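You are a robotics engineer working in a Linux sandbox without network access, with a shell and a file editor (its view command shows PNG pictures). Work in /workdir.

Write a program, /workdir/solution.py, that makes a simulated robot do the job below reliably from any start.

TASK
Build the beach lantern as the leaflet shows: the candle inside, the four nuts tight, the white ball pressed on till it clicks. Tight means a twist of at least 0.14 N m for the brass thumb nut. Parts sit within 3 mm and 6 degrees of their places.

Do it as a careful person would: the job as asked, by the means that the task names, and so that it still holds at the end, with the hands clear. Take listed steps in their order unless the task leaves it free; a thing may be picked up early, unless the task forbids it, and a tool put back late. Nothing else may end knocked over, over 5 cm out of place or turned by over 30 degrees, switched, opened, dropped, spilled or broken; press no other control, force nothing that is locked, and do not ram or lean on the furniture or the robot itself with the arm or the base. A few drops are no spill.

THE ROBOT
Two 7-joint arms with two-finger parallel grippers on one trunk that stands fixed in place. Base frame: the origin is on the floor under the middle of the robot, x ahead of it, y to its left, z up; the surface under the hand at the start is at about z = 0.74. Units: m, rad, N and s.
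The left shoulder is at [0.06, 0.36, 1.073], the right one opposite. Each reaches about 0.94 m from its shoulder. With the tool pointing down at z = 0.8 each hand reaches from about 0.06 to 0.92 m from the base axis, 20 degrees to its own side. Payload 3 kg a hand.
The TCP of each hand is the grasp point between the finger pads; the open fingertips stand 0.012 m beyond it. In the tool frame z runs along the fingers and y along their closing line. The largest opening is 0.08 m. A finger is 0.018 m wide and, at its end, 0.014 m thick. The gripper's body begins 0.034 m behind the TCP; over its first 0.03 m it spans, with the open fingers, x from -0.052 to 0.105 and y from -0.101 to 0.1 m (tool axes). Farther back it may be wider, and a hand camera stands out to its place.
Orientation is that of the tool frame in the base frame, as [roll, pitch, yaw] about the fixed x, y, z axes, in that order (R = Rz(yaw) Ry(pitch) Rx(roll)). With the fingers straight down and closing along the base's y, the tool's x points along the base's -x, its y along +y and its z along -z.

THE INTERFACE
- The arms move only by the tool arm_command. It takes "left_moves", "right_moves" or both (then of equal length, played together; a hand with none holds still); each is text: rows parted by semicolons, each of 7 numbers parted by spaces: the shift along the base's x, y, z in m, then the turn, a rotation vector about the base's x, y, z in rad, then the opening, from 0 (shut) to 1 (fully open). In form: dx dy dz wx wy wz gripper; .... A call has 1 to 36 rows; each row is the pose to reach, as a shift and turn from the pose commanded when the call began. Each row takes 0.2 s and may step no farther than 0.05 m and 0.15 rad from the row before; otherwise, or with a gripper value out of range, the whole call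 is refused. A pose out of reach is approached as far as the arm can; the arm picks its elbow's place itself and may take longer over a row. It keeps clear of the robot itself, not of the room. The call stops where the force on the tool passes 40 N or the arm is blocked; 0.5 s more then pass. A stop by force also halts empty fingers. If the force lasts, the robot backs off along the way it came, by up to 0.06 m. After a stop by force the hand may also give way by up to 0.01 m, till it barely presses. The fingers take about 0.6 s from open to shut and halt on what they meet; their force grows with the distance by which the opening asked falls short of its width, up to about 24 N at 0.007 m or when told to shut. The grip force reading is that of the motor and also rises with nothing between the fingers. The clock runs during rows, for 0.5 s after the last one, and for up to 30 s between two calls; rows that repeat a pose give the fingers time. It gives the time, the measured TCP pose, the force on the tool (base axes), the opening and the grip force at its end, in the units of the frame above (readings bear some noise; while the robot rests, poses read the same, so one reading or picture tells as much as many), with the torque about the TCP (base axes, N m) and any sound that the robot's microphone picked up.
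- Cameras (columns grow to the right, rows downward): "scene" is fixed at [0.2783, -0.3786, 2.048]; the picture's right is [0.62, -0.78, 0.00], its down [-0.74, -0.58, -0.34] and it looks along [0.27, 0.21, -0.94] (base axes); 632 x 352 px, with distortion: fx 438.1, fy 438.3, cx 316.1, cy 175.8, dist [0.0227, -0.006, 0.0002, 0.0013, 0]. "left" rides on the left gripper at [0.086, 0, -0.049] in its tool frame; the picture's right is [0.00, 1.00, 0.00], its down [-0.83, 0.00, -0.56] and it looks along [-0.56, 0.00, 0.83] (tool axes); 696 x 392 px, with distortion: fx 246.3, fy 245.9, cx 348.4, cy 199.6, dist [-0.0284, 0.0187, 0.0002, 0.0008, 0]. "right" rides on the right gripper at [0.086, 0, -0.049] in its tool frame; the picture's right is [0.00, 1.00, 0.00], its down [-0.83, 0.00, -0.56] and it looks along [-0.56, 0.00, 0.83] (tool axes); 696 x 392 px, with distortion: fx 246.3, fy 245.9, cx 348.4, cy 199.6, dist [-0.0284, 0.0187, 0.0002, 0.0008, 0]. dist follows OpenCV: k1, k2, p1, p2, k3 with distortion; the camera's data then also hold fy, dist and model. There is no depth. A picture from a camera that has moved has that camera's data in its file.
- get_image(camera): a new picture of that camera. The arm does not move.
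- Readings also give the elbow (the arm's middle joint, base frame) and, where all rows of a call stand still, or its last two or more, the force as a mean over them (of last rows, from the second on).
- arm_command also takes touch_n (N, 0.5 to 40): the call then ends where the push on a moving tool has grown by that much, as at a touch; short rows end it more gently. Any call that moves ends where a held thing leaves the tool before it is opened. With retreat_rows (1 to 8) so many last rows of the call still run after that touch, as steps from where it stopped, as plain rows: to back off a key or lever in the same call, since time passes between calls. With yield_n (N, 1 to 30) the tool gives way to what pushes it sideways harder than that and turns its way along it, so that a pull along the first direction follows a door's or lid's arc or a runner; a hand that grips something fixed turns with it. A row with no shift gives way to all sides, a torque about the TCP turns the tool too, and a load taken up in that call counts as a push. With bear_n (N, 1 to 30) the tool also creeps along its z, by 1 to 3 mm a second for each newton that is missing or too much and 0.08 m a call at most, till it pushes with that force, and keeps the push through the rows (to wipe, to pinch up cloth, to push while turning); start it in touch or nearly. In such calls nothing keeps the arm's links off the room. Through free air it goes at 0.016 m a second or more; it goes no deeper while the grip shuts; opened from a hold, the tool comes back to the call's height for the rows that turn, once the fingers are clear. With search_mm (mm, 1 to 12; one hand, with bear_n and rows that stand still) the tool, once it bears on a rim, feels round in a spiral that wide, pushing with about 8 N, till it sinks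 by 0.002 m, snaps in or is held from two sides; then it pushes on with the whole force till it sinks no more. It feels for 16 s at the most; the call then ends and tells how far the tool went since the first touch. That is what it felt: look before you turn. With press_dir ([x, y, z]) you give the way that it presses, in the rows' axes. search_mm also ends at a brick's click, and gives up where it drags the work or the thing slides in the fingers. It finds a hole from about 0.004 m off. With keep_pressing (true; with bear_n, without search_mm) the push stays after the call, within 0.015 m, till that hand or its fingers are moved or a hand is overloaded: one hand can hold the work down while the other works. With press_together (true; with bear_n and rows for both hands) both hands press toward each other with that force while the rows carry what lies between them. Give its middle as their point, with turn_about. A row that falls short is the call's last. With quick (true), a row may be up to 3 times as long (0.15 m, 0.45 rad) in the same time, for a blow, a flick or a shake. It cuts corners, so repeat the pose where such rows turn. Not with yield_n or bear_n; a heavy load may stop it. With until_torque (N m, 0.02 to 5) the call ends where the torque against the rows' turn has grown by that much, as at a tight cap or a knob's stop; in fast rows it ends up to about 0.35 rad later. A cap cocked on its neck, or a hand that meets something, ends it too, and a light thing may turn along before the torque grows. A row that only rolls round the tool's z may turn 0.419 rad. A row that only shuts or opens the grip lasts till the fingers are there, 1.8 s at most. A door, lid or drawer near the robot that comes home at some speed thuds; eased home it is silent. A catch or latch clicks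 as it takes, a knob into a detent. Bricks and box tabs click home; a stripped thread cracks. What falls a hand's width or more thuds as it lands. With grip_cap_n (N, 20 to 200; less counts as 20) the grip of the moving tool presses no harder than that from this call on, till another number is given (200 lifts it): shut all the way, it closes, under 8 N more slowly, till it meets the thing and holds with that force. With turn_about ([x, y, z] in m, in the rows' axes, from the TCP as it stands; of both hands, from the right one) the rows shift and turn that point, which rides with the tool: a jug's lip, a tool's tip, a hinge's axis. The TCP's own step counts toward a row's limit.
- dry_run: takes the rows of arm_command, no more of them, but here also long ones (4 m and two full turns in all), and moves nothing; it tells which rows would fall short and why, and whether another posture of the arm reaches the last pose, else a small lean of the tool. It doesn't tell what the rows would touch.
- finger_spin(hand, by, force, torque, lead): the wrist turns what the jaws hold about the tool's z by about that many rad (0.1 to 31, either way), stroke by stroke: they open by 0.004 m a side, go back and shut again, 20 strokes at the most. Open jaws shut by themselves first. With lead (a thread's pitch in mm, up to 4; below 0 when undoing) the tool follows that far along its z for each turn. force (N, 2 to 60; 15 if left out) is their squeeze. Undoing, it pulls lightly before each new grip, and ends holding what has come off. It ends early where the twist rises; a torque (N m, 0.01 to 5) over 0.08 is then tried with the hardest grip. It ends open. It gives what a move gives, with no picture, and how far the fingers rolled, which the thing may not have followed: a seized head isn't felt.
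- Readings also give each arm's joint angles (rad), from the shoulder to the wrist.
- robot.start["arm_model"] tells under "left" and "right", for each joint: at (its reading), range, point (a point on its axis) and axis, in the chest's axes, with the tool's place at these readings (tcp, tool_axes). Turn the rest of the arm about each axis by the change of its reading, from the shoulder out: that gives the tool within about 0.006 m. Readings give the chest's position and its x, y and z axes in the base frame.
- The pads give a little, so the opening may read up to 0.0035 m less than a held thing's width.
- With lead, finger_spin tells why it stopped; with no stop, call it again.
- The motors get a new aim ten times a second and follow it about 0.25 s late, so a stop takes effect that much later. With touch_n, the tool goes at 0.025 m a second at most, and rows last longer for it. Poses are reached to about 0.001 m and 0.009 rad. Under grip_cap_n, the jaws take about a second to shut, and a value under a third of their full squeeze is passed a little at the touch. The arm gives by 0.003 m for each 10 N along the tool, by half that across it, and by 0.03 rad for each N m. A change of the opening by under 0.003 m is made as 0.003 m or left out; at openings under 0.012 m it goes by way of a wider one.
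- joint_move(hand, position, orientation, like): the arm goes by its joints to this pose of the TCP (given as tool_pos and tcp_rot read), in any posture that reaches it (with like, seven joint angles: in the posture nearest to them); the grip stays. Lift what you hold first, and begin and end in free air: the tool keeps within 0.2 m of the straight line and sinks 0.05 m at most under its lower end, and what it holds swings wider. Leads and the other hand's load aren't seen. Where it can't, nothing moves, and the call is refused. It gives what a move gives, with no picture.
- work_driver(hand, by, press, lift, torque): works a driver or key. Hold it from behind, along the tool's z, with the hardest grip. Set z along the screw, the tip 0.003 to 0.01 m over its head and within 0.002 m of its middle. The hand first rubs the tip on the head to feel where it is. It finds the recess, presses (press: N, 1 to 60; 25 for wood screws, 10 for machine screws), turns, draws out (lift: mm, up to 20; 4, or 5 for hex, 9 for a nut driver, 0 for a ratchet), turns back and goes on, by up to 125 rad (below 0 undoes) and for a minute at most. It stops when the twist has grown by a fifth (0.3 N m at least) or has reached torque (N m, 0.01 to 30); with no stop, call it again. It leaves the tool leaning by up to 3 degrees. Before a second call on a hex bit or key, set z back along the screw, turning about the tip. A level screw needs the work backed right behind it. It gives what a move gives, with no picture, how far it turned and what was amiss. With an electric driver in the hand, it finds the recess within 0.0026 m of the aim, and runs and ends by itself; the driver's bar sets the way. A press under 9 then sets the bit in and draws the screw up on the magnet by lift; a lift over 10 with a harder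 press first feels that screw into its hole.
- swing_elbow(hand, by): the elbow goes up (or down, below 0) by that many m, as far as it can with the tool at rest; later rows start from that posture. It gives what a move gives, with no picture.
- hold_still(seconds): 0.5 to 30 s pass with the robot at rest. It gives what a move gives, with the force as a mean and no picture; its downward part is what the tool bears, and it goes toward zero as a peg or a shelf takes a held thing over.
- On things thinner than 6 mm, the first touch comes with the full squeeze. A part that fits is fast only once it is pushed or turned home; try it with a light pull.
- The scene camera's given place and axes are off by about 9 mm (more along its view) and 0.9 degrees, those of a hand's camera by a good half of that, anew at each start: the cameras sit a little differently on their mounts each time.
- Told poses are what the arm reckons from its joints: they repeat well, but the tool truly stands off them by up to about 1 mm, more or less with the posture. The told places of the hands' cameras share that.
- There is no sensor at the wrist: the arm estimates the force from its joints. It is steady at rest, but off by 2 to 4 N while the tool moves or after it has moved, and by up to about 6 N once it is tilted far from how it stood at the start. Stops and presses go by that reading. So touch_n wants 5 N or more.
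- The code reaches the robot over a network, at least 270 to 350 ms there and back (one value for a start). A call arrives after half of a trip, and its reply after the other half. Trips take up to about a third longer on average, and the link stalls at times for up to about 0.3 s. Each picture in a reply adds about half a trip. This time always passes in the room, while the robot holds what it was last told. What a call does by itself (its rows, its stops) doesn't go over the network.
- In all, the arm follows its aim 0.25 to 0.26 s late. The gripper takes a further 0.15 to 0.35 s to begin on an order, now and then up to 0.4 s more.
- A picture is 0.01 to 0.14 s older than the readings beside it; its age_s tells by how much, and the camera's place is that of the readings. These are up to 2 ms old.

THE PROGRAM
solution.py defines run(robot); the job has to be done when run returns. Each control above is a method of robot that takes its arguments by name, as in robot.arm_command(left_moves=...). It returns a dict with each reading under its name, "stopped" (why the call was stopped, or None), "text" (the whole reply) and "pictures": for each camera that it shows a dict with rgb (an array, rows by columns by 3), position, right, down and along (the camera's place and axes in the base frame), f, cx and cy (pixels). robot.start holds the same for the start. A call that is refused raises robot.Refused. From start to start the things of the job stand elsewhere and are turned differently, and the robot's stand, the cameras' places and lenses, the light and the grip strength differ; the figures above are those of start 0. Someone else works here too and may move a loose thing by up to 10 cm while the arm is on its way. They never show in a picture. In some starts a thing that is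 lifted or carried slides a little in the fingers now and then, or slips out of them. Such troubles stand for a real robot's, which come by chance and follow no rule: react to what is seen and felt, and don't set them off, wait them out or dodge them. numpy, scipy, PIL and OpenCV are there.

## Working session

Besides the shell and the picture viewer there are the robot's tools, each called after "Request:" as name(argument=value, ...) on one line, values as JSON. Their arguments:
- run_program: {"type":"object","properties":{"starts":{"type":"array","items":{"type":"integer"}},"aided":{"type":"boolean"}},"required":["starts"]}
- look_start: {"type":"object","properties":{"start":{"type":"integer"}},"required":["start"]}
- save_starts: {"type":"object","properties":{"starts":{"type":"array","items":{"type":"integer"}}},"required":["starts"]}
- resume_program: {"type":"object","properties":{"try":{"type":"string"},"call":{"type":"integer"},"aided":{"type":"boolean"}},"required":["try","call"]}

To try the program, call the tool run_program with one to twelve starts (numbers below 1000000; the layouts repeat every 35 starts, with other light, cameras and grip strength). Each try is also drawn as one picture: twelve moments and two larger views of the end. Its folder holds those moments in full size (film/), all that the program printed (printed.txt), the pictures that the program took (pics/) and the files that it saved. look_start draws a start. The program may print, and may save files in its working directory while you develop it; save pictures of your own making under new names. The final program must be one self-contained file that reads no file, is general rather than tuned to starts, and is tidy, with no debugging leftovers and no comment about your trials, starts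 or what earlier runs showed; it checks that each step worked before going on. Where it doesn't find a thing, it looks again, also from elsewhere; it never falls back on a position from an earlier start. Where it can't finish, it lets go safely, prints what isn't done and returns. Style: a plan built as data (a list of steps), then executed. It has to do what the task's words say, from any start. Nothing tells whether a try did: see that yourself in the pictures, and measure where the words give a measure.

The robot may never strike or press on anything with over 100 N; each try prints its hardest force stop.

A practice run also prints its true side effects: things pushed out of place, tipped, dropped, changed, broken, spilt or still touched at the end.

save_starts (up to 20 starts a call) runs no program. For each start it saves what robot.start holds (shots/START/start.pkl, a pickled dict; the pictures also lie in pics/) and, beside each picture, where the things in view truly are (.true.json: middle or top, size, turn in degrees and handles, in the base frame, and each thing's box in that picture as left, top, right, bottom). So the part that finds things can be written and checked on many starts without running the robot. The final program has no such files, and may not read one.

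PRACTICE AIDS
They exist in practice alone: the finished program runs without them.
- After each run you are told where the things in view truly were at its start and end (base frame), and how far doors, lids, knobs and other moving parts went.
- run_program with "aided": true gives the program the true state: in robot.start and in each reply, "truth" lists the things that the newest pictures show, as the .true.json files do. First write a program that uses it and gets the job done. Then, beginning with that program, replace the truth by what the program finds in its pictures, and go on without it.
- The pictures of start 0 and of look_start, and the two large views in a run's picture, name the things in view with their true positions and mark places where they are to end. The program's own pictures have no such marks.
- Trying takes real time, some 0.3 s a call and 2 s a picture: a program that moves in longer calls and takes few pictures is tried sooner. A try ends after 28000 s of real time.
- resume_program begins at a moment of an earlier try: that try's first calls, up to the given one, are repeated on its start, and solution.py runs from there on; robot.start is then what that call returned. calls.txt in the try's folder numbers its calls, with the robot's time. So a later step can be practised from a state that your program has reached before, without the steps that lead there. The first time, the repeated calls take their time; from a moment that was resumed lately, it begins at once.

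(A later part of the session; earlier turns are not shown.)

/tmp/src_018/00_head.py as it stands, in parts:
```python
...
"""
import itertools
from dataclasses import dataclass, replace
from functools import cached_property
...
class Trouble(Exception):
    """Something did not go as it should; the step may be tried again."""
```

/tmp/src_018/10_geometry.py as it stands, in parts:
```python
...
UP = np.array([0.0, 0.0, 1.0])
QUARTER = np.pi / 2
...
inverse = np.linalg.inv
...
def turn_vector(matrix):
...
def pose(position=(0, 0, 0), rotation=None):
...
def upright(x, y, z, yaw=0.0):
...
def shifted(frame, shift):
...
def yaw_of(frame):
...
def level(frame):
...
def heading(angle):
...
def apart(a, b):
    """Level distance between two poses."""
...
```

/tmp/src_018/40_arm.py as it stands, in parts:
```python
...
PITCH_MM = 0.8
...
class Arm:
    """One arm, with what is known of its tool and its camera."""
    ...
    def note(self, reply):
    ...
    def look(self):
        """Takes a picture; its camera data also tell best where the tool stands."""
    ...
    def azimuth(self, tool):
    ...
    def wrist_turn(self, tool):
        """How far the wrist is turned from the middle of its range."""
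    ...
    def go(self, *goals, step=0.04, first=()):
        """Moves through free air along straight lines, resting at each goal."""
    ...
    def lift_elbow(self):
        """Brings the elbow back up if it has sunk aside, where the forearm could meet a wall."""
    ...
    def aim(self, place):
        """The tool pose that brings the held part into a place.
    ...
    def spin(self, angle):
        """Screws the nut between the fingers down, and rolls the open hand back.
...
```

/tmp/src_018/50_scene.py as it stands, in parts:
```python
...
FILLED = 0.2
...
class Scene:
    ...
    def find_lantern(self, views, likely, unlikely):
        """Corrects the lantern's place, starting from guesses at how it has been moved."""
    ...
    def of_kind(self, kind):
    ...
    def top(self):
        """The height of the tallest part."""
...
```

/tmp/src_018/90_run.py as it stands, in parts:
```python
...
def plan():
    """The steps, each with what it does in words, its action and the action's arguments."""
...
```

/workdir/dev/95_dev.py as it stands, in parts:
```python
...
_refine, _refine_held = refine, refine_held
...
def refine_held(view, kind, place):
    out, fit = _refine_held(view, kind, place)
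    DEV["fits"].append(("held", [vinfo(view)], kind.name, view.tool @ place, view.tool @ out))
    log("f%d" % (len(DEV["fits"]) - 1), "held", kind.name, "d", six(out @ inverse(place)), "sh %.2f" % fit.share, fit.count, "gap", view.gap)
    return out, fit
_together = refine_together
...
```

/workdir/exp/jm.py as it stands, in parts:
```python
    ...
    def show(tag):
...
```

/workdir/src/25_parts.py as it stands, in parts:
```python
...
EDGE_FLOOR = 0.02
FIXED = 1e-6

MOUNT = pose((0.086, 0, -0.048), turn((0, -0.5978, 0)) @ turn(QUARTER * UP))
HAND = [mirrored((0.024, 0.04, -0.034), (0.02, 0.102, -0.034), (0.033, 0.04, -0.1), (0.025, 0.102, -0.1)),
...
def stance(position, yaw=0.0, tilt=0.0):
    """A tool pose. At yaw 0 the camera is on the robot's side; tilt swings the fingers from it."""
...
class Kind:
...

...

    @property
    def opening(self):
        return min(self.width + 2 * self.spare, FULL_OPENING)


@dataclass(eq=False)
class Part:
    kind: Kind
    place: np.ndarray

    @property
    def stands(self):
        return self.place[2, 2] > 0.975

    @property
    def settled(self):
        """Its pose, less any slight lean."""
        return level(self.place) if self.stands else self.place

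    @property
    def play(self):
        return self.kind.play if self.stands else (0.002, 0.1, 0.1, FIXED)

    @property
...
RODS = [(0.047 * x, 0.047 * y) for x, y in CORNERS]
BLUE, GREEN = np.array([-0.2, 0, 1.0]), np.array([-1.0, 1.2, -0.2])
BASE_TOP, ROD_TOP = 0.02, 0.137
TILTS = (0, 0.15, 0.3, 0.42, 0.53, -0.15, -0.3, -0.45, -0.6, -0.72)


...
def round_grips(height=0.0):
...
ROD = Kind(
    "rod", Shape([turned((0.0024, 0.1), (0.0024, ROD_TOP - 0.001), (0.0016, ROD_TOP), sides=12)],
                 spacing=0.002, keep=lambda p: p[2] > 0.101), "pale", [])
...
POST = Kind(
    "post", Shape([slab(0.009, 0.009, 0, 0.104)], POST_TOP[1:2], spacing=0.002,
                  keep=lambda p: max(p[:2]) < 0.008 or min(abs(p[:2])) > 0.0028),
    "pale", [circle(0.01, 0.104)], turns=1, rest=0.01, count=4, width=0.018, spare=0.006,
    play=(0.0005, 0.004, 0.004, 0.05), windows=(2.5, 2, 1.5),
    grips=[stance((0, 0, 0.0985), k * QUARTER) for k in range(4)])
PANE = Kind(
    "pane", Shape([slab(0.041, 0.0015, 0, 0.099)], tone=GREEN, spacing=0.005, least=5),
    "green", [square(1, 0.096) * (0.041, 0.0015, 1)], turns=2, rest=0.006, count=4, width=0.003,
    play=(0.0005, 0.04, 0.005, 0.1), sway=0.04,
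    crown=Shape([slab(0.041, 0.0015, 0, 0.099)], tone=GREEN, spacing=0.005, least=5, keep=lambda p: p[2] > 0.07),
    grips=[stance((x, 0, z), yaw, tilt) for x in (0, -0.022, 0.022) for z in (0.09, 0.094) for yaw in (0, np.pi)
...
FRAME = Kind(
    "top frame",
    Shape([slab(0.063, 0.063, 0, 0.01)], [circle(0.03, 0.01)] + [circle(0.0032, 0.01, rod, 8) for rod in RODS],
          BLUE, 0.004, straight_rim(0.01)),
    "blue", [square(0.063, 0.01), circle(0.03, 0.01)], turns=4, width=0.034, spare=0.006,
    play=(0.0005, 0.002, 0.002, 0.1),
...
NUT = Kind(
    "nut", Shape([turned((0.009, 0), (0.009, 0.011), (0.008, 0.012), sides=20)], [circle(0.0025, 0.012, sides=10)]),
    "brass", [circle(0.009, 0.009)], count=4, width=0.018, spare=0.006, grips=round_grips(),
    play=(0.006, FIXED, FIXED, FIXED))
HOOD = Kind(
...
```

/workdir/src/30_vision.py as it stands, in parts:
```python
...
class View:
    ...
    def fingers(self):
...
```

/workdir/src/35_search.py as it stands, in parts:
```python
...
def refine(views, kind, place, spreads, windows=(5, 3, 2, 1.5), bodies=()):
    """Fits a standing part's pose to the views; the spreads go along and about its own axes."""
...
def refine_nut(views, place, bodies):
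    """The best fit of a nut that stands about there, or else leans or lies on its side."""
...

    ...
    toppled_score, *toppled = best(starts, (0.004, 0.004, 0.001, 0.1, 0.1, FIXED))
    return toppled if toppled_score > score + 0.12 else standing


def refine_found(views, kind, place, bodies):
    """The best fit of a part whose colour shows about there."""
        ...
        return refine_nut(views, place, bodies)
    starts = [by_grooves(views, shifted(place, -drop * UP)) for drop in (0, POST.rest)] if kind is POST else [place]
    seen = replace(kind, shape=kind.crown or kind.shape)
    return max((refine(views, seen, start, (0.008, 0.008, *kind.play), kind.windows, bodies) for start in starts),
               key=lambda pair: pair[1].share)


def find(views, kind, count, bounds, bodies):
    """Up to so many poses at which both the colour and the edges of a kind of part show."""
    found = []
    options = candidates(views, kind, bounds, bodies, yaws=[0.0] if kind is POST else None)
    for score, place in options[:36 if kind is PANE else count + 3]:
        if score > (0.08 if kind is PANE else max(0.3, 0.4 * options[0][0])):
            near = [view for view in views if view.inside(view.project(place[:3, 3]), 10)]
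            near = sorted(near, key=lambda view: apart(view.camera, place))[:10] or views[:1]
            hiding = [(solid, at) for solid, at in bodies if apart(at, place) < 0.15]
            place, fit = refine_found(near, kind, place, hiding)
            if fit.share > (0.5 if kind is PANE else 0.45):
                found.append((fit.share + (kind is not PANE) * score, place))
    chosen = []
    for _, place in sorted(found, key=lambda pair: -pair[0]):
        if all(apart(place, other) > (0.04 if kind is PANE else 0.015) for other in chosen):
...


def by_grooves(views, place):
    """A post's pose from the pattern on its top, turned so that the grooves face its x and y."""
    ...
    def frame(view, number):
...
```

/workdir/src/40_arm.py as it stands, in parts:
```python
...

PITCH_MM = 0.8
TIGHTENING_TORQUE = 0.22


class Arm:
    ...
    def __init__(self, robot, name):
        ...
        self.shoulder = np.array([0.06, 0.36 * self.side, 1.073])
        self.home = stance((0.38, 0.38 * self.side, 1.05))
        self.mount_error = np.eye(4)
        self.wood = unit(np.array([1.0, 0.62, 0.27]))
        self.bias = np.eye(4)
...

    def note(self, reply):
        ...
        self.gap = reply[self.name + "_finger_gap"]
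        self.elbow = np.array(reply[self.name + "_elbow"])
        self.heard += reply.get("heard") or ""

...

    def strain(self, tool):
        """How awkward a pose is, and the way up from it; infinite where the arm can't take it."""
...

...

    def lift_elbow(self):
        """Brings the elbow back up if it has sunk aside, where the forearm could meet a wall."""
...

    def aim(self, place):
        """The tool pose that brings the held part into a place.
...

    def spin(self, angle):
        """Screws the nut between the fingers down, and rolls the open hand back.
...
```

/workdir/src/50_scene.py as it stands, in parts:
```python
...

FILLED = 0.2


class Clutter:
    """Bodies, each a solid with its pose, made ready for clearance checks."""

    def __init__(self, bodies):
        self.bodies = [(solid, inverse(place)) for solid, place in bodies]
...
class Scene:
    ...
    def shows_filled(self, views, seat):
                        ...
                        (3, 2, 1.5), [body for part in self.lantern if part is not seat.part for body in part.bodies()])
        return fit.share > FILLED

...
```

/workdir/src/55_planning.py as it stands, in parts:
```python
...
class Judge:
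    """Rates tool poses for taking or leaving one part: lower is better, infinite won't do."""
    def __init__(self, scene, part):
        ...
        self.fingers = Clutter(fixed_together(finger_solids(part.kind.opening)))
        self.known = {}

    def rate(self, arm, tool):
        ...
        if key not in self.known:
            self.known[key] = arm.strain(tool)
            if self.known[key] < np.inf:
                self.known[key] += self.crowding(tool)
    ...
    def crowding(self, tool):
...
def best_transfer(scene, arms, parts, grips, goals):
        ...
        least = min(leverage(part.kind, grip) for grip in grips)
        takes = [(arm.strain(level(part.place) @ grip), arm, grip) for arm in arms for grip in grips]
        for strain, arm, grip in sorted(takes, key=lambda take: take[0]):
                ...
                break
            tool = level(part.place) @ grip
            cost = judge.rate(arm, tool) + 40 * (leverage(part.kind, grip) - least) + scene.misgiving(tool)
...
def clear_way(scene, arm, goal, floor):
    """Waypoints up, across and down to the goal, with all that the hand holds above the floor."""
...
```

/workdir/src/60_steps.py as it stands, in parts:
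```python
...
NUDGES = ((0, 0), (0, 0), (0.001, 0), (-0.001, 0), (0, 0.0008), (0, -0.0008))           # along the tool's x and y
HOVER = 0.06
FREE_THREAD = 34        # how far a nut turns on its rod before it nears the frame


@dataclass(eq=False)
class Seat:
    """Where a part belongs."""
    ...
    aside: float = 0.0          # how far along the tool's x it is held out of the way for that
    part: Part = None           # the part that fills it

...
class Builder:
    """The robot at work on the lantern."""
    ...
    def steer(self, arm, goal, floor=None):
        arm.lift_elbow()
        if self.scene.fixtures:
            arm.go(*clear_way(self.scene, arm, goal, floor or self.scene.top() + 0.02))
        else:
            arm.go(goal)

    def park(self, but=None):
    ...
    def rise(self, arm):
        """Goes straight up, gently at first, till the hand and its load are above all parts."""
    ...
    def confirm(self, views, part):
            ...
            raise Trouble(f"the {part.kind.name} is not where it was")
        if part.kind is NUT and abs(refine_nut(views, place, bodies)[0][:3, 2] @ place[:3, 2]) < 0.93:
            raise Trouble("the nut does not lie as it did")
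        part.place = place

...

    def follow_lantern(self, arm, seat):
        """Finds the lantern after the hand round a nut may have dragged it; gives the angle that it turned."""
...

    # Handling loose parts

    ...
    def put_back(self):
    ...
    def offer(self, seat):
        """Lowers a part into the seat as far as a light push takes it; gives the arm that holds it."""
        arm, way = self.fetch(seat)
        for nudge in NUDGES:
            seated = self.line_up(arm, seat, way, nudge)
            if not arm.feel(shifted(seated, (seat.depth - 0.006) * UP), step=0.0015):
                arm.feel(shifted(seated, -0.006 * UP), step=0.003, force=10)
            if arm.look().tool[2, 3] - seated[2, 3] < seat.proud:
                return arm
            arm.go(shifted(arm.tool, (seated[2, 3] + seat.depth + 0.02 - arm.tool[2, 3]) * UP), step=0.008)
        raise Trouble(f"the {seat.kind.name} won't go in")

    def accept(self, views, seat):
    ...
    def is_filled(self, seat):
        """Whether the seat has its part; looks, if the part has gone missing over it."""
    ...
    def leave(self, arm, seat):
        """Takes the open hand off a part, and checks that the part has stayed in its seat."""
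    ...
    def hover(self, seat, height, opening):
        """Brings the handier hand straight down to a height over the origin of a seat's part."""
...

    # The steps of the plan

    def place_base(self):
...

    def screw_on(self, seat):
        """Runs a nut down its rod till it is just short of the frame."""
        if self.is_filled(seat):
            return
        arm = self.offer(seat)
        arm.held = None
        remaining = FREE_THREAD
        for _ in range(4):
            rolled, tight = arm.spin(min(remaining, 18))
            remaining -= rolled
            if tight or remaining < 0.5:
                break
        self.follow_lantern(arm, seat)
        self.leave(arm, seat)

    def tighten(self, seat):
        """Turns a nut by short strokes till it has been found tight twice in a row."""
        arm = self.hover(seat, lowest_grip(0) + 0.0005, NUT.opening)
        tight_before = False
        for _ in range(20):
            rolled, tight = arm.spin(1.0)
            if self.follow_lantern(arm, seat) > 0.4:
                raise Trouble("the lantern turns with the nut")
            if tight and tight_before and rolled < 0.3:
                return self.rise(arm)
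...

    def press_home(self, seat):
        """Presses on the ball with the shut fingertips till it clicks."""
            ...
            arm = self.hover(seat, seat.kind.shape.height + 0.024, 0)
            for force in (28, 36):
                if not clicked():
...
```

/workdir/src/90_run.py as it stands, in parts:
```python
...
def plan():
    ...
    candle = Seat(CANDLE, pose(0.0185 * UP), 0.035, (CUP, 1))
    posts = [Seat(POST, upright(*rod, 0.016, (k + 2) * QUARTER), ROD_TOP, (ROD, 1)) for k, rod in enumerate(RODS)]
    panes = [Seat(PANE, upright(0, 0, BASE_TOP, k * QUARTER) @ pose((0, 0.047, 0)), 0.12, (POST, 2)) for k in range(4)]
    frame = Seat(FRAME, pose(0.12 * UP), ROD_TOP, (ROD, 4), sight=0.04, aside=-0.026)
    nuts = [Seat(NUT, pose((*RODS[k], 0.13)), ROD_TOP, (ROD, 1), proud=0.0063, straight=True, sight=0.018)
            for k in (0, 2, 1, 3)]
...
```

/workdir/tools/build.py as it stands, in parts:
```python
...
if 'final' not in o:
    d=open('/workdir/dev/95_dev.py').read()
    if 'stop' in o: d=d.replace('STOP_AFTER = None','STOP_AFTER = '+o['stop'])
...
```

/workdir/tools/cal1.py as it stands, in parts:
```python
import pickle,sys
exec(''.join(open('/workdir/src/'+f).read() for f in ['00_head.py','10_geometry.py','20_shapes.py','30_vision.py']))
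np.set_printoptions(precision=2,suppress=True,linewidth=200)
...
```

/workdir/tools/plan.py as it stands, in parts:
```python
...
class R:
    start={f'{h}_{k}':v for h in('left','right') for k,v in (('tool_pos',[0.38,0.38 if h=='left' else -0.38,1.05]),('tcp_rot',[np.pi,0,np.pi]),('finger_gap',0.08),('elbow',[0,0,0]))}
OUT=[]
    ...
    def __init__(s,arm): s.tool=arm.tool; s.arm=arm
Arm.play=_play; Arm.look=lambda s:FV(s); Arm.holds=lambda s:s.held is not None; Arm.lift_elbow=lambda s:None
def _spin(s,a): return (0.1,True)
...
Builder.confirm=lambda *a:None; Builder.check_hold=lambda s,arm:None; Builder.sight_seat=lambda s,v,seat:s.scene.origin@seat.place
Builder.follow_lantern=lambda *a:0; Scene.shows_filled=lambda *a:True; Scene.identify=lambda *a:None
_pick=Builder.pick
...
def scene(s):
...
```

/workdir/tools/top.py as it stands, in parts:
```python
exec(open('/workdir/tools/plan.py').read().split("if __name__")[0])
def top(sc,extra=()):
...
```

View /workdir/runs/019_start0/film.png

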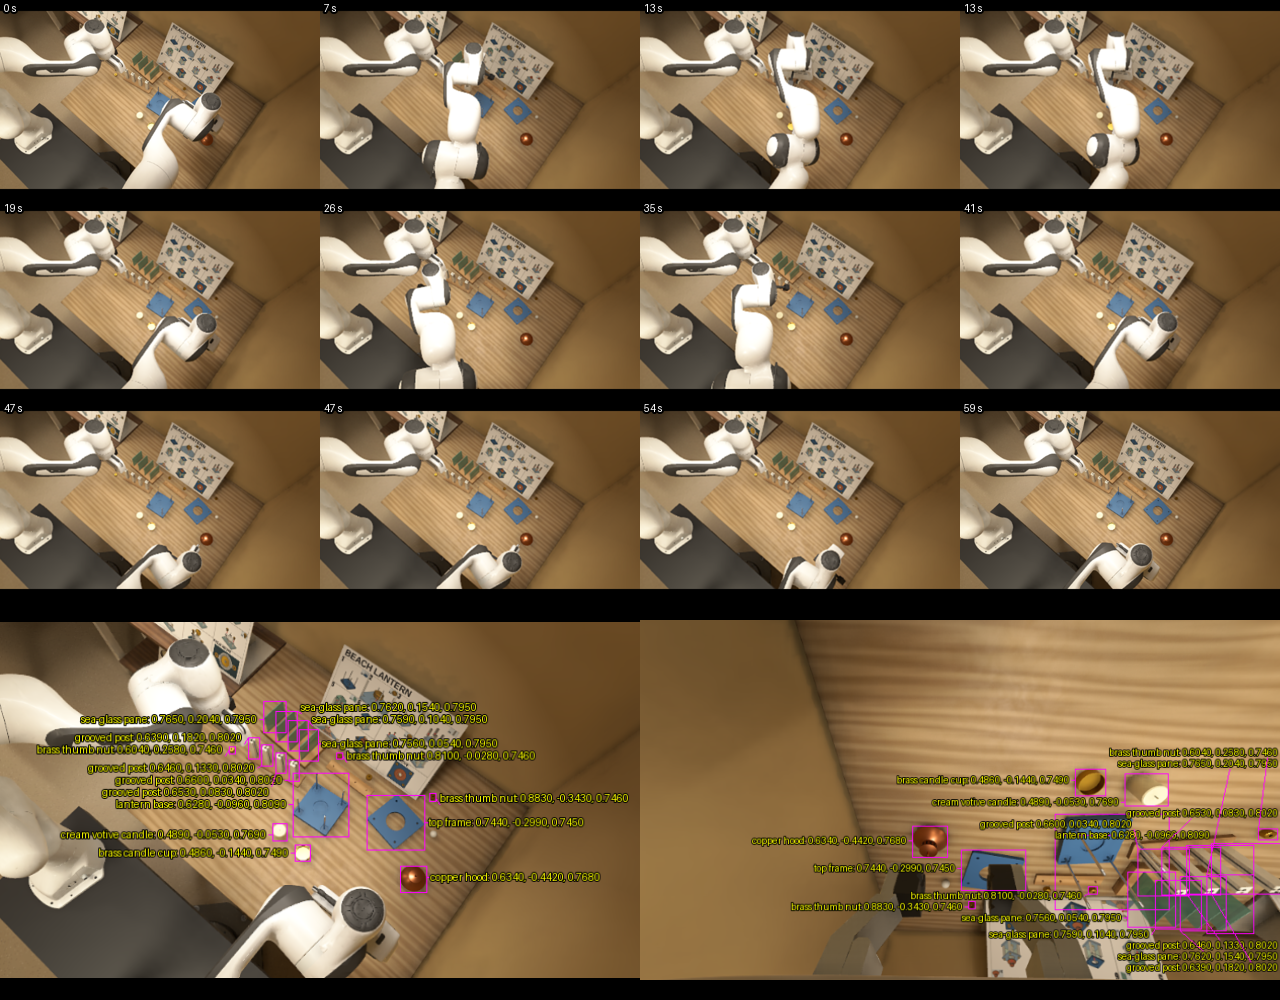

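```bash
cd /workdir; cat > /tmp/e1.py <<'E'
exec(open('/workdir/tools/sub.py').read())
sub('00_head.py','import itertools\n','import contextlib\nimport itertools\n')
# parts
sub('25_parts.py','''        return level(self.place) if self.stands else self.place
''','''        return level(self.place) if self.place[2, 2] > 0.996 else self.place
''','''        return self.kind.play if self.stands else (0.002, 0.1, 0.1, FIXED)
''','''        return self.kind.play if self.place[2, 2] > 0.996 else (0.002, 0.1, 0.1, self.kind.play[3])
''','''count=4, width=0.018, spare=0.006, grips=round_grips(),
    play=(0.006, FIXED, FIXED, FIXED))''','''count=4, width=0.018, spare=0.006, grips=round_grips(NUT_GRIP))''',
'''BASE_TOP, ROD_TOP = 0.02, 0.137
''','''BASE_TOP, ROD_TOP = 0.02, 0.137
NUT_GRIP = 0.0155
''')
# arm
sub('40_arm.py','''PITCH_MM = 0.8
TIGHTENING_TORQUE = 0.22
''','''PITCH_MM = 0.8
''','''        self.home = stance((0.38, 0.38 * self.side, 1.05))
''','''        self.home = stance((0.38, 0.38 * self.side, 1.05))
        self.gate = stance((0.55, 0.34 * self.side, 1.05))      # here a twist of the arm hardly moves its elbow
''','''        self.elbow = np.array(reply[self.name + "_elbow"])
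''','''        self.joints = np.array(reply[self.name + "_joint angles"])
''','''    def strain(self, tool):''','''    def elbow_y(self, tool):
        """About where the elbow is at a pose; a turn of the wrist takes it along a little."""
        flange = tool @ pose(-0.207 * UP)
        return (flange[1, 3] - 0.44 * np.sin(self.azimuth(flange))
                - 0.035 * (self.wrist_turn(tool) - self.side * QUARTER / 2))

    def strain(self, tool):''')
between('40_arm.py','    def lift_elbow(self):','    def aim(self','''    @property
    def twist(self):
        """How far the upper arm's two roll joints work against each other, which swings the elbow aside."""
        return self.joints[0] - self.joints[2]

    def untwist(self):
        if abs(self.twist) > 0.15:
            with contextlib.suppress(self.robot.Refused):
                self.note(self.robot.joint_move(
                    hand=self.name, position=list(self.reply[self.name + "_tool_pos"]),
                    orientation=list(self.reply[self.name + "_tcp_rot"]),
                    like=(self.joints + 0.7 * self.twist * np.array([-1, 0, 1, 0, 0, 0, 0])).tolist()))
                self.tool = self.reading @ self.bias

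''')
between('40_arm.py','    def spin(self','','''    def spin(self, angle, torque, floor):
        """Screws the nut between the fingers down, and rolls the open hand back, no lower than the floor.

        Gives the angle that the fingers went, and whether the twist reached the torque.
        """
        rotation = self.tool[:3, :3]
        self.note(self.robot.finger_spin(hand=self.name, by=angle, force=45, torque=torque, lead=PITCH_MM))
        rolled, tight = abs(self.reply.get("fingers rolled", 0)), "torque asked for" in (self.reply["stopped"] or "")
        self.opening = NUT.opening
        x, y, z = self.look().tool[:3, 3]
        self.go(pose((x, y, max(z, floor)), rotation))
        return rolled, tight
''')
sub('50_scene.py','''FILLED = 0.2


''','''
''','return fit.share > FILLED','return fit.share > seat.sure')
s=open('/workdir/src/50_scene.py').read().replace('-\n\n\nclass Clutter','-\n\nclass Clutter'); open('/workdir/src/50_scene.py','w').write(s)
sub('55_planning.py','''        self.known = {}
''','''        self.wall = scene.bounds[1][0]
        self.known = {}
''','''            self.known[key] = arm.strain(tool)
''','''            elbow_room = arm.elbow_y(tool) - self.wall
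            self.known[key] = arm.strain(tool) + (30 * max(0, 0.17 - elbow_room) if elbow_room > 0.13 else np.inf)
''','arm.strain(level(part.place) @ grip)','arm.strain(part.settled @ grip)','tool = level(part.place) @ grip','tool = part.settled @ grip')
# steps
sub('60_steps.py','''FREE_THREAD = 34        # how far a nut turns on its rod before it nears the frame
''','''FREE_THREAD = 34                # how far a nut turns on its rod before it nears the frame
SNUG = 0.15                     # the twist at which running a nut down ends
TIGHT = (0.2, 0.17, 0.15)       # the twists asked for in turn, as the pads may slip at the hardest
PRESSES = (26, 34, 39)
''','''    part: Part = None ''','''    sure: float = 0.42          # the share of its edges that have to show to prove it there
    part: Part = None ''','''        arm.lift_elbow()
        if self.scene.fixtures:
            arm.go(*clear_way(self.scene, arm, goal, floor or self.scene.top() + 0.02))
        else:
            arm.go(goal)
''','''        """Goes over all parts to the goal; a twisted arm is straightened before its elbow goes outward."""
        def way(end):
            return clear_way(self.scene, arm, end, floor or self.scene.top() + 0.02) if self.scene.fixtures else [end]

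        if abs(arm.twist) > 0.25 and arm.side * arm.elbow_y(goal) > 0.32 and not arm.held:
            arm.go(*way(arm.gate))
            arm.untwist()
        arm.go(*way(goal))
''','''        if part.kind is NUT and abs(refine_nut(views, place, bodies)[0][:3, 2] @ place[:3, 2]) < 0.93:
            raise Trouble("the nut does not lie as it did")
''','','''        for nudge in NUDGES:
''','''        for attempt, nudge in enumerate(NUDGES):
''','''            if arm.look().tool[2, 3] - seated[2, 3] < seat.proud:
                return arm
''','''            # A long part that keeps stopping just short has slid in the fingers.
            if arm.look().tool[2, 3] - seated[2, 3] < seat.proud + 0.005 * (attempt > 1 and seat.depth > 0.05):
                return arm
''','''        raise Trouble(f"the {seat.kind.name} won't go in")
''','''        if not seat.kind.turns:
            self.rise(arm)
            self.put_back()
        raise Trouble(f"the {seat.kind.name} won't go in")
''','for force in (28, 36):','for force in PRESSES:')
between('60_steps.py','    def screw_on(self','    def press_home','''    def screw_on(self, seat):
        """Runs a nut down its rod till it is snug on the frame."""
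        if self.is_filled(seat):
            return
        arm = self.offer(seat)
        arm.held = None
        remaining = FREE_THREAD
        for _ in range(12):
            rolled, tight = self.turn_nut(arm, seat, np.clip(remaining, 2, 17), SNUG)
            remaining -= rolled
            if tight:
                break
        self.leave(arm, seat)

    def tighten(self, seat):
        """Takes a fresh grip on a nut and turns it by short strokes till it stands a hard twist."""
        arm = self.hover(seat, NUT_GRIP, NUT.opening)
        for torque in TIGHT * 6:
            rolled, tight = self.turn_nut(arm, seat, 0.4 if torque > SNUG else 2, torque)
            if tight and rolled < 0.35:
                return self.rise(arm)
        raise Trouble("the nut does not grow tight")

''')
between('60_steps.py','    def follow_lantern(self','    # Handling loose','')
sub('60_steps.py','''    # The steps of the plan
''','''    def turn_nut(self, arm, seat, angle, torque):
        """Spins a nut as Arm.spin does, and follows the lantern, which the hand may drag along."""
        nut = (self.scene.origin @ seat.place)[:3, 3]
        result = arm.spin(angle, torque, nut[2] + NUT_GRIP)
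        view = arm.look()
        before = self.scene.origin
        guesses = [upright(*view.tool[:2, 3], 0, yaw) @ pose((*-nut[:2], 0)) for yaw in np.arange(0.16, -1.2, -0.08)]
        self.scene.find_lantern([view], guesses[1:4], guesses[:1] + guesses[4:])
        if abs(yaw_of(self.scene.origin @ inverse(before))) > 0.5:
            raise Trouble("the lantern turns with the nut")
        return result

    # The steps of the plan
''')
sub('90_run.py','(ROD, 1)) for k, rod in enumerate(RODS)]','(ROD, 1), sure=0.6)\n             for k, rod in enumerate(RODS)]',
'(POST, 2)) for k in range(4)]','(POST, 2), sure=0.7)\n             for k in range(4)]','proud=0.0063','proud=0.0066')
sub('35_search.py','''    return toppled if toppled_score > score + 0.12 else standing''','''    return toppled if toppled_score > score + 0.12 and not Part(NUT, toppled[0]).stands else standing''')
sub('/workdir/dev/95_dev.py','''    out, fit = _refine_held(view, kind, place)''','''    out = _refine_held(view, kind, place)''',''', "sh %.2f" % fit.share, fit.count, "gap", view.gap)
    return out, fit''',''', "gap", view.gap)
    return out''')
sub('/workdir/tools/plan.py',"('elbow',[0,0,0])","('joint angles',[0]*7)","; Arm.lift_elbow=lambda s:None","","Builder.follow_lantern=lambda *a:0;","Builder.turn_nut=lambda *a:(0.1,True);")
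E
python3 /tmp/e1.py; cat tools/det3.py tools/data.py; ls shots | tr '\n' ' '
```

```text
"""det3.py [RUN ...]: identify() on the first survey of dev runs, against the truth"""
exec(open('/workdir/tools/show.py').read().split("if __name__")[0])
NAMES={BASE:'lantern base',FRAME:'top frame',POST:'grooved post',PANE:'sea-glass pane',HOOD:'copper hood',CANDLE:'cream votive candle',CUP:'brass candle cup',NUT:'brass thumb nut',BALL:'ball'}
def truth_of(s):
    T={}
    for f in glob.glob(f'/workdir/shots/{s%35}/pics/*.true.json'):
        for t in json.load(open(f))['things']: T[(t['name'],tuple(t['centre']))]=t
    return list(T.values())
def views_of(run):
    if '_' not in run:
        s=int(run); V,arms,truth=load(s,False); sv=[v for v in V if v.tag=='survey']
        for a in arms.values(): a.wood=unit(np.median([v.wood for v in sv if v.arm is a],axis=0))
        calibrate(V,[(K,candidates(sv,K,((0.3,1.0),(-0.6,0.36)))[0][1]) for K in(BASE,FRAME)]); return s,V,truth
    s=int(run.split('start')[1]); return s,[getview(run,i) for i in dev(run)['surveys'][0]],truth_of(s)
def job(run):
    s,V,truth=views_of(run); t0=time.time()
    sc=Scene(); sc.furnish(V); sc.identify(V); sc.add_racks(); out=[]
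    for K,n in NAMES.items():
        T=[tp(truth,n,k) for k in range(sum(t['name']==n for t in truth))]; P=[p.place for p in sc.of_kind(K)]; E=[];Y=[]
        for t in T:
            if not P: break
            p=min(P,key=lambda p:apart(t,p)); c=carry(p,[0,0,K.shape.height/2])
            E.append(np.linalg.norm(c[:2]-t[:2,3])*1e3 if K is not NUT else np.linalg.norm(p[:3,3]-t[:3,3])*1e3)
            if K.turns: Y.append(abs(np.degrees(wrapped(yaw_of(p)-yaw_of(t),2*np.pi/(1 if K is POST else K.turns)))))
        e,y=max(E or [0]),max(Y or [0])
        if K is NUT:
            e=max(min(np.linalg.norm(p.middle-t['centre']) for p in sc.of_kind(K)) for t in truth if t['name']==n)*1e3
            out+=['tilt %.0f at %s'%(np.degrees(np.arccos(p.place[2,2])),p.middle) for p in sc.of_kind(K) if not p.stands]
        if len(P)!=K.count or e>2.5 or y>4: out.append('%s%s %.1f%s'%(K.name[-5:],'' if len(P)==K.count else ' ONLY %d'%len(P),e,' y%d'%y if Y else ''))
    pickle.dump(dict(bounds=sc.bounds,fixtures=[(so.corners,p) for so,p in sc.fixtures],parts=[(p.kind.name,p.place) for p in sc.loose]),open(f'/workdir/tools/scenes/{s%35}.pkl','wb'))
    return '%s %s %s %.0fs'%(run,'|'.join(out),'ball %s leaf %s fx %d'%([p.place[:2,3] for p in sc.of_kind(BALL)],sc.fixtures[0][1][:2,3],len(sc.fixtures)),time.time()-t0)
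if __name__=='__main__':
    import multiprocessing as mp
    for r in mp.Pool(2).imap(job,sys.argv[1:] or [str(s) for s in SETS]+['011_start3','011_start16']): print(r,flush=True)
import pickle,sys,glob,time,os
sys.path.insert(0,'/workdir/tools')
exec(''.join(open(f).read() for f in sorted(glob.glob('/workdir/src/*.py'))))
from mont import mont
np.set_printoptions(precision=3,suppress=True,linewidth=200)
SETS={s:'007' for s in (0,1,3,9,11,21)}; SETS.update({s:'008' for s in (4,7,10,13,16,19,22,25,27,30,32)})
class FakeArm:
    def __init__(s,name): s.name=name; s.gap=0.08; s.mount_error=np.eye(4); s.held=None; s.wood=unit(np.array([1.0,0.62,0.27]))
def load(s,cal=True):
    log,truth=pickle.load(open(f'/workdir/runs/{SETS[s]}_start{s}/log.pkl','rb'))
    arms={h:FakeArm(h) for h in('left','right')}; V=[]
    for tag,h,c,r in log:
        if tag not in('survey','cal'): continue
        arms[h].gap=r[h+'_finger_gap']; v=View(c,arms[h]); v.tag=tag; v.h=h; v.r=r; V.append(v)
    if cal:
        E=pickle.load(open('/workdir/tools/E2.pkl','rb'))
        for h in arms: arms[h].mount_error=twist(E[s,h])
    return V,arms,truth
def tp(truth,n,k=0):
    t=[t for t in truth if t['name']==n][k]; return upright(*t['centre'][:2],t['foot_top_z'][0],np.radians(t['yaw']))
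def bgr(v): return v.rgb.astype(np.uint8)[:,:,::-1].copy()
def rot(im): return cv2.rotate(im,cv2.ROTATE_180)
import json
def from_png(f,arm):
    c=json.load(open(f.replace('.png','.json'))); c['rgb']=cv2.imread(f)[:,:,::-1].copy(); return View(c,arm)
def overlay(v,items,half=45,scale=6,gain=1.2,centre=None,blockers=()):
    """items: (shape, world pose)"""
    P=[]
    for sh,pl in items:
        s=Sighting(v,sh,lambda x:inverse(v.camera)@pl,blockers); P.append(s.predict(None))
    P=np.vstack(P)
    c=np.round((P.min(0)+P.max(0))/2) if centre is None else np.array(centre,float)
    if half is None: half=int(np.ptp(P,axis=0).max()/2+8); scale=480/(2*half+1)
    im=cv2.getRectSubPix(np.clip(bgr(v)*gain,0,255).astype('u1'),(2*half+1,2*half+1),tuple(c.astype(float)))
    im=cv2.resize(im,None,fx=scale,fy=scale,interpolation=cv2.INTER_CUBIC)
    for p in P: cv2.circle(im,tuple((((p-c+half+0.5)*scale-0.5)*4).round().astype(int)),4,(255,0,255),-1,cv2.LINE_AA,2)
    return rot(im)
0 1 10 11 12 13 14 15 16 17 18 19 2 20 21 22 23 24 25 26 27 28 29 3 30 31 32 33 34 4 5 6 7 8 9 
```

```bash
cd /workdir; sed -i "s|out+=\['tilt %.0f at %s'|out+=['strip' for p in sc.of_kind(K) if p.stands and p.place[2,3]>0.744]+['tilt %.0f at %s'|" tools/det3.py; time python3 tools/det3.py 0 1 3 9 11 21 4 7 10 13 16 19 22 25 27 30 32 $(ls runs | grep -E '^01[56]_') 2>&1 | sed 's/ ball \[.*fx/ fx/'
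```

```text
0  fx 6 16s
1  fx 6 16s
3  fx 6 17s
9 strip fx 6 16s
11  fx 6 15s
21  fx 6 17s
4 post 1.3 y6 fx 6 16s
7 pane 2.6 y0|strip fx 6 15s
10  fx 6 17s
13 post 1.0 y4 fx 6 17s
16  fx 6 15s
19  fx 6 16s
22  fx 6 15s
25 strip fx 6 16s
27  fx 6 16s
30  fx 6 18s
32  fx 6 23s
015_start12 pane 2.7 y0|tilt 31 at [ 0.732 -0.157  0.75 ] fx 6 20s
015_start14  fx 6 17s
015_start15  fx 6 19s
015_start17  fx 6 17s
015_start18 tilt 30 at [ 0.727 -0.312  0.751] fx 6 19s
015_start2  fx 6 16s
015_start5 tilt 89 at [ 0.861 -0.035  0.749] fx 6 18s
015_start6  fx 6 21s
015_start8 strip fx 6 16s
016_start20  fx 6 16s
016_start23 tilt 32 at [ 0.78  -0.242  0.75 ] fx 6 19s
016_start24  fx 6 17s
016_start26  fx 6 17s
016_start28  fx 6 15s
multiprocessing.pool.RemoteTraceback: 
"""
Traceback (most recent call last):
  File "/workdir/tools/det3.py", line 16, in job
    s,V,truth=views_of(run); t0=time.time()
              ~~~~~~~~^^^^^
  File "/workdir/tools/det3.py", line 14, in views_of
    s=int(run.split('start')[1]); return s,[getview(run,i) for i in dev(run)['surveys'][0]],truth_of(s)
                                                                    ~~~~~~~~^^^^^^^^^^^
KeyError: 'surveys'
"""

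The above exception was the direct cause of the following exception:

Traceback (most recent call last):
  File "/workdir/tools/det3.py", line 34, in <module>
    for r in mp.Pool(2).imap(job,sys.argv[1:] or [str(s) for s in SETS]+['011_start3','011_start16']): print(r,flush=True)
             ~~~~~~~~~~~~~~~^^^^^^^^^^^^^^^^^^^^^^^^^^^^^^^^^^^^^^^^^^^^^^^^^^^^^^^^^^^^^^^^^^^^^^^^^
KeyError: 'surveys'
real	5m18.212s
user	10m19.976s
sys	0m7.399s
```

```bash
cd /workdir; python3 tools/det3.py 016_start31 016_start33 016_start34 018_start64 2>&1 | sed 's/ ball \[.*fx/ fx/'; time python3 tools/plan.py 2>&1 | cut -c1-250
```

```text
016_start31 tilt 89 at [0.742 0.061 0.749] fx 6 19s
016_start33 strip fx 6 17s
016_start34  fx 6 20s
018_start64  fx 6 15s
0 move ndle 0.49,-0.05|site 0.51,0.01|move nut 0.81,-0.03|nut r2.2/19|move nut 0.88,-0.34|nut r5.0/6 9s
1 site 0.44,0.04|move ndle 0.84,-0.50|pane l2.3/17|pane l3.0/30 7s
2 move nut 0.49,-0.03|site 0.51,0.02|hood r2.3/14 6s
3 site 0.52,-0.02|move ball 0.88,-0.46|ball r2.9/11 6s
4 site 0.44,0.04|move hood 0.94,-0.38|hood r3.5/21 7s
5 site 0.49,0.05|nut r8.0/8|STRETCH0.72|right 89>21|hood r2.9/30 7s
6 site 0.52,-0.02|move nut 0.81,-0.10 7s
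7 move nut 0.55,-0.06|site 0.62,-0.04|move nut 0.83,-0.09 9s
8 site 0.50,-0.02 5s
9 site 0.47,0.03|move nut 0.87,-0.12|nut r2.7/30|hood r3.8/11 7s
10 move nut 0.88,-0.30|nut r3.3/6 6s
11 move ndle 0.53,-0.10|site 0.47,-0.09|move nut 0.87,-0.36 7s
12 site 0.44,-0.08|right 31>1|move nut 0.90,-0.30|nut r3.0/17|move ball 0.85,-0.37 8s
13 site 0.44,-0.08|move nut 0.90,-0.34|nut r3.1/5|hood r3.2/24 7s
14 site 0.44,-0.09 5s
15 site 0.44,-0.08 5s
16 site 0.52,-0.02|move nut 0.82,-0.05|nut r2.3/30 8s
17 site 0.46,0.05|move nut 0.88,-0.35|nut r2.8/6 7s
18 site 0.51,0.01|move nut 0.78,0.03|nut l3.3/4|move nut 0.86,-0.01|nut r5.3/10|right 30>1|hood r2.9/17 9s
19 move nut 0.53,-0.03|site 0.44,0.02 7s
20 site 0.44,-0.08 5s
21 site 0.52,-0.04|move rame 0.90,-0.40|FAIL lay the top frame on: the top frame can't be reached [array([ 0.9  , -0.403])] 3s
22 site 0.46,0.03|move nut 0.88,0.24|nut l2.5/10 7s
23 move nut 0.52,0.01|site 0.47,-0.03|nut r7.2/7|right 32>26 7s
24 site 0.44,-0.07 5s
25 move ndle 0.43,-0.05|site 0.45,-0.01|move nut 0.82,0.12|move nut 0.78,0.00 10s
26 move nut 0.46,0.04|site 0.49,0.03|move ball 0.69,-0.55|ball r2.5/5 8s
27 move cup 0.50,-0.09|site 0.51,-0.07|move nut 0.89,0.23|nut l3.7/8|move ball 0.89,-0.41|ball r2.5/30 6s
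28 site 0.48,-0.02|move ball 0.90,-0.40|ball r3.4/13 5s
29 move ndle 0.49,-0.11|site 0.44,-0.10 7s
30 site 0.44,-0.03 5s
31 move nut 0.47,0.03|site 0.48,0.04|move ndle 0.90,-0.37|ndle r3.6/5|nut l8.1/18|right 89>41 10s
32 site 0.48,-0.03|move cup 0.90,-0.34|cup r3.4/7|move ndle 0.90,-0.43|ndle r2.3/30|move ball 0.81,-0.04 9s
33 site 0.44,-0.08|move cup 0.88,-0.36|cup r2.6/8 7s
34 move nut 0.51,-0.08|site 0.54,-0.03 6s
real	1m59.322s
user	3m55.408s
sys	0m0.321s
```

```bash
cd /workdir; cat > /tmp/el.py <<'E'
exec(open('/workdir/tools/plan.py').read().split("if __name__")[0])
rows=[]
for run in ('018_start35','018_start40','018_start64'):
    D=pickle.load(open(f'/workdir/runs/{run}/dev.pkl','rb'))
    for c,h,name,p,rot,el,j,F,gap in D['trace']:
        if name!='arm_command' or p[2]>0.95: continue
        a=Arm(R,h); T=pose(p,Rotation.from_euler('xyz',rot).as_matrix()); fl=T@pose(-0.207*UP); az=a.azimuth(fl)
        off=(np.array(el)-a.shoulder)@heading(az+QUARTER); along=(np.array(el)-a.shoulder)@heading(az)
        rad=np.linalg.norm(fl[:2,3]-a.shoulder[:2]); d=a.wrist_turn(T)-a.side*QUARTER/2
        rows.append((rad,d,off,along,j[0]-j[2],a.side,p[2]))
rows=np.array(rows)
for lo,hi in ((0.3,0.5),(0.5,0.58),(0.58,0.65),(0.65,0.72),(0.72,0.9)):
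    r=rows[(rows[:,0]>=lo)&(rows[:,0]<hi)]
    s='rad %.2f n%d back %.2f:'%(r[:,0].mean(),len(r),(r[:,0]-r[:,3]).mean())
    for a,b in ((-3.5,-2),(-2,-1),(-1,0),(0,1),(1,2),(2,3.5)):
        q=r[(r[:,1]>=a)&(r[:,1]<b)]
        if len(q): s+='  d%.1f: %.0f..%.0f'%(q[:,1].mean(),q[:,2].min()*1e3,q[:,2].max()*1e3)
    print(s)
sc=scene(21); b=Builder(R); p=sc.of_kind(FRAME)[0]; J=Judge(sc,p); a=b.arms[1]
for g in FRAME.grips:
    t=p.settled@g
    if a.strain(t)<np.inf and J.crowding(t)<np.inf: print(t[:3,3],t[:3,2],'d %.2f'%(a.wrist_turn(t)+QUARTER/2),'room %.3f'%(a.elbow_y(t)-J.wall),'%.1f %.1f'%(a.strain(t),J.crowding(t)))
E
python3 /tmp/el.py
```

```text
rad 0.45 n67 back 0.33:  d-1.4: -0..30  d-0.6: 1..56  d0.7: -20..30  d1.2: -23..10  d2.5: -29..4
rad 0.55 n251 back 0.37:  d-2.5: 6..37  d-1.4: -18..65  d-0.6: -40..52  d0.5: -69..46  d1.3: -46..66  d2.5: -39..-23
rad 0.61 n160 back 0.39:  d-2.4: 39..50  d-1.4: -7..61  d-0.7: -20..68  d0.6: -39..36  d1.2: -60..13
rad 0.68 n57 back 0.43:  d-2.6: 11..14  d-1.5: -13..69  d-0.0: -40..-39  d0.1: -13..39  d1.3: -73..47  d2.3: -30..-30
rad 0.75 n83 back 0.45:  d-0.2: -27..20  d0.3: -41..17  d2.6: -60..-36
[ 0.859 -0.384  0.755] [ 0.062  0.136 -0.989] d 1.17 room 0.116 1.4 0.0
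[ 0.859 -0.384  0.756] [ 0.123  0.269 -0.955] d 1.17 room 0.105 1.8 0.0
```

```bash
cd /workdir; cat > /tmp/e2.py <<'E'
exec(open('/workdir/tools/sub.py').read())
between('40_arm.py','    @property\n    def twist','    def aim(self','''    def twist_for(self, goal):
        """By how much the upper arm's two roll joints are set too far against each other for a goal.

        That swings the elbow aside; when the arm reaches far, it should keep a little inward.
        """
        wanted = -self.side * np.clip(2 * (apart(goal, pose(self.shoulder)) - 0.55), 0, 0.3)
        return self.joints[0] - self.joints[2] - wanted

    def untwist(self, goal):
        excess = self.twist_for(goal)
        if abs(excess) > 0.15:
            with contextlib.suppress(self.robot.Refused):
                self.note(self.robot.joint_move(
                    hand=self.name, position=list(self.reply[self.name + "_tool_pos"]),
                    orientation=list(self.reply[self.name + "_tcp_rot"]),
                    like=(self.joints + 0.65 * excess * np.array([-1, 0, 1, 0, 0, 0, 0])).tolist()))
                self.tool = self.reading @ self.bias

''')
sub('40_arm.py','- 0.035 * (self.wrist','- 0.022 * (self.wrist')
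sub('55_planning.py','elbow_room > 0.13','elbow_room > 0.125')
sub('60_steps.py','''        if abs(arm.twist) > 0.25 and arm.side * arm.elbow_y(goal) > 0.32 and not arm.held:
            arm.go(*way(arm.gate))
            arm.untwist()
''','''        was_out, goes_out = (arm.side * arm.elbow_y(end) > 0.33 for end in (arm.tool, goal))
        if goes_out and (not was_out or abs(arm.twist_for(goal)) > 0.35) and not arm.held:
            arm.go(*way(arm.gate))
            arm.untwist(goal)
''','a twisted arm is straightened before its elbow goes outward','the arm is untwisted before its elbow goes out toward a wall')
sub('/workdir/tools/plan.py',"Arm.play=_play;","Arm.play=_play; Arm.untwist=lambda s,g:OUT.append('u') if VERB else 0;")
E
python3 /tmp/e2.py; V=1 python3 tools/plan.py 21 0 | cut -c1-900; ls runs/010_start3; sed -n 205,216p runs/010_start3/calls.txt | cut -c1-120; cat tools/show.py
```

```text
21 site 0.52,-0.04|base l0.0/30|cup r0.6/30|u|ndle r0.2/30|u|post r0.4/26|post l0.2/29|u|post l0.4/28|u|post l0.6/30|u|pane l0.2/24|pane l0.3/25|pane l0.3/24|pane l0.4/30|rame r3.1/30|u|nut r0.2/30|nut r0.3/24|nut l0.4/19|move nut 0.87,0.27|nut l1.7/16|nut l0.2/30|hood r0.0/30|u|ball r0.2/30|u|u|u 6s
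0 move ndle 0.49,-0.05|ndle r0.0/24|site 0.51,0.01|base l0.0/30|cup r0.6/22|ndle l0.1/30|u|post l0.4/28|u|post l0.2/29|post r0.5/17|post l0.7/30|pane l0.3/24|pane l0.4/24|pane l0.6/24|pane l0.9/30|rame r0.0/30|u|nut l0.2/30|u|nut r1.3/9|u|move nut 0.81,-0.03|nut r2.2/19|nut r0.2/30|move nut 0.88,-0.34|nut r4.7/6|u|nut r0.2/30|u|u|hood r0.0/30|u|ball r0.2/30|u|u|u 8s
calls.txt
dev.pkl
film
film.png
log.txt
pics
printed.txt
solution.py
205 446.0 s get_image
206 449.3 s arm_command
207 449.6 s get_image
208 452.1 s arm_command
209 453.4 s arm_command
210 455.0 s arm_command
"""show.py RUN fit [fit ...]   overlays; 'cNNN' shows a whole picture"""
exec(open('/workdir/tools/data.py').read())
KINDS={k.name:k for k in (BASE,ROD,CUP,CANDLE,POST,PANE,FRAME,NUT,HOOD,BALL)}
def dev(run): return pickle.load(open(f'/workdir/runs/{run}/dev.pkl','rb'))
def getview(run,info):
    call,name,gap,me,wood=info; a=FakeArm(name); a.gap=gap; a.mount_error=me; a.wood=wood
    v=from_png(picfile(run,call),a); v.call=call; return v
def picfile(run,call):
    calls=[int(l.split()[0]) for l in open(f'/workdir/runs/{run}/calls.txt') if 'get_image' in l]
    files=sorted((f for f in glob.glob(f'/workdir/runs/{run}/pics/*t.png') if '/000_' not in f),key=lambda f:int(f.split('/')[-1].split('_')[0]))
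    return files[calls.index(call)-len(calls)]
def dots(v,P,size=440):
    c=np.round((P.min(0)+P.max(0))/2); half=int(np.ptp(P,axis=0).max()/2+14); scale=size/(2*half+1)
    im=cv2.resize(cv2.getRectSubPix(np.clip(bgr(v)*1.2,0,255).astype('u1'),(2*half+1,2*half+1),tuple(c.astype(float))),(size,size),interpolation=cv2.INTER_CUBIC)
    for p in P: cv2.circle(im,tuple((((p-c+half+0.5)*scale-0.5)*4).round().astype(int)),4,(255,0,255),-1,cv2.LINE_AA,2)
    return rot(im)
def tile(v,K,pl,size=440):
    s=Sighting(v,K.shape,lambda x:inverse(v.camera)@pl); P=s.predict(None)
    c=np.round((P.min(0)+P.max(0))/2); half=int(np.ptp(P,axis=0).max()/2+12)
    return cv2.resize(overlay(v,[(K.shape,pl)],half,size/(2*half+1),centre=c),(size,size))
if __name__=='__main__':
    ims=[];L=[]
    for a in sys.argv[1:]:
        if '_' in a: run=a; D=dev(run); continue
        if a[0]=='c': ims.append(rot(cv2.imread(picfile(run,int(a[1:])))))
        elif D['fits'][int(a)][0]=='group':
            how,infos,parts,around,_=D['fits'][int(a)]; v=getview(run,infos[-1]); P=[Part(KINDS[n],p) for n,p in parts]; A=P+[Part(KINDS[n],p) for n,p in around]
            px=np.vstack([Sighting(v,q.kind.shape,lambda x:inverse(v.camera)@q.place,[b for o in A if o is not q and o.kind is not BASE for b in o.bodies()]).predict(None) for q in P])
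            ims.append(dots(v,px))
        else:
            how,infos,kind,p0,p1=D['fits'][int(a)]; ims.append(tile(getview(run,infos[-1]),KINDS[kind],p1))
        L.append(run[-2:]+':'+a)
    mont(ims,'/workdir/view/a.png',2 if any(i.shape[1]>500 for i in ims) else 3,1.0,L)
```

```bash
cd /workdir; cat > /tmp/e3.py <<'E'
exec(open('/workdir/tools/sub.py').read())
between('35_search.py','''    starts = [by_grooves''','def find(views','''    seen = replace(kind, shape=kind.crown or kind.shape)

    def best(starts, play):
        return max((refine(views, seen, start, (0.008, 0.008, *play), kind.windows, bodies) for start in starts),
                   key=lambda pair: pair[1].share)

    if kind is POST:
        return best([by_grooves(views, shifted(place, -drop * UP)) for drop in (0, POST.rest)], kind.play)
    found, fit = best([place], kind.play)
    if kind is PANE and 0.3 < fit.share < 0.8:
        # A pane that has dropped back into its rack may ride on one end of the slot.
        raised, raised_fit = best([found @ twist((-0.09 * pitch, 0, 0.008, 0, pitch, 0)) for pitch in (-0.17, 0.17)],
                                  Part(kind, twist((0, 0, 0, 0, 0.17, 0))).play)
        if raised_fit.share > fit.share + 0.15:
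            return raised, raised_fit
    return found, fit


''')
sub('35_search.py','''pitch in (-0.17, 0.17)],
                                  Part(kind, twist((0, 0, 0, 0, 0.17, 0))).play)''','''pitch in (-0.17, 0.17)],
                                  (*ASKEW, 0.1))''')
sub('25_parts.py','(0.002, 0.1, 0.1, self.kind.play[3])','(*ASKEW, self.kind.play[3])','FIXED = 1e-6\n','FIXED = 1e-6\nASKEW = (0.002, 0.1, 0.1)       # doubt about the height and the leans of a part that doesn\'t stand straight\n')
E
python3 /tmp/e3.py; cat > /tmp/pp.py <<'E'
exec(open('/workdir/tools/show.py').read().split("if __name__")[0])
run='010_start3'; D=dev(run); print(D.keys(), [len(s) for s in D.get('surveys',[])])
for sv in D.get('surveys',[])[:3]:
    V=[getview(run,i) for i in sv]; t0=time.time()
    P=find(V,PANE,4,((0.6,1.0),(-0.1,0.35)),[])
    print([v.call for v in V][:1],'%.1fs'%(time.time()-t0))
    for p in P: print('  ',p[:3,3],np.degrees(turn_vector((inverse(level(p))@p)[:3,:3])).round(1),'%.2f'%refine_found(V,PANE,p,[])[1].share)
E
python3 /tmp/pp.py; grep -a -n "pane" runs/010_start3/printed.txt | cut -c1-200 | head
```

```text
dict_keys(['calls', 't', 'fits', 'states', 'on', 'seated']) []
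```

```bash
cd /workdir; tail -12 runs/010_start3/log.txt | cut -c1-200; tail -5 runs/010_start3/printed.txt | cut -c1-200; tail -3 runs/010_start3/calls.txt; ls runs/010_start3/pics | tail -8
```

```text
[193 415] f55 held pane d 0,0.3,10.9 0.3,0.7,0 sh 0.89 68 gap 0.0023
[195 420] f56 held pane d -1.1,0.2,-0.2 -0.1,0,0.1 sh 0.78 58 gap 0.0023
[195 420] f57 base 521.5,-20.8,740 y130.9 d0.3 sh 0.98 59
[197 423] f58 held pane d -0.1,0.2,0 0.1,0,0 sh 0.85 62 gap 0.0023
[197 423] f59 base 521.6,-21.1,740 y131.0 d0.3 sh 0.83 44
[198 426] seated 553,-55.2,864.7 ((0, 0),)
[203 439] STEP 10 slide pane 3 into its grooves
[205 446] f60 pane 818,91.1,746.3 y14.7 d2.0 sh 0.69 36
[207 449] f61 pane 818.1,90.5,746.4 y14.5 d0.6 sh 0.73 73
[210 455] L  {} 796.2,84.7,879.5 F -0.5,1.1,-0.1 gap 0.0 stopped in row 4 (left hand): the held thing left the tool; the commanded pose is now the measured one 
[210 455] RAISED Trouble('the left hand was stopped on its way')
[210 455] END
TROUBLE the left hand was stopped on its way
208 452.1 s arm_command
209 453.4 s arm_command
210 455.0 s arm_command
233_left.json
233_left.png
239_left.json
239_left.png
242_left.json
242_left.png
244_left.json
244_left.png
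```

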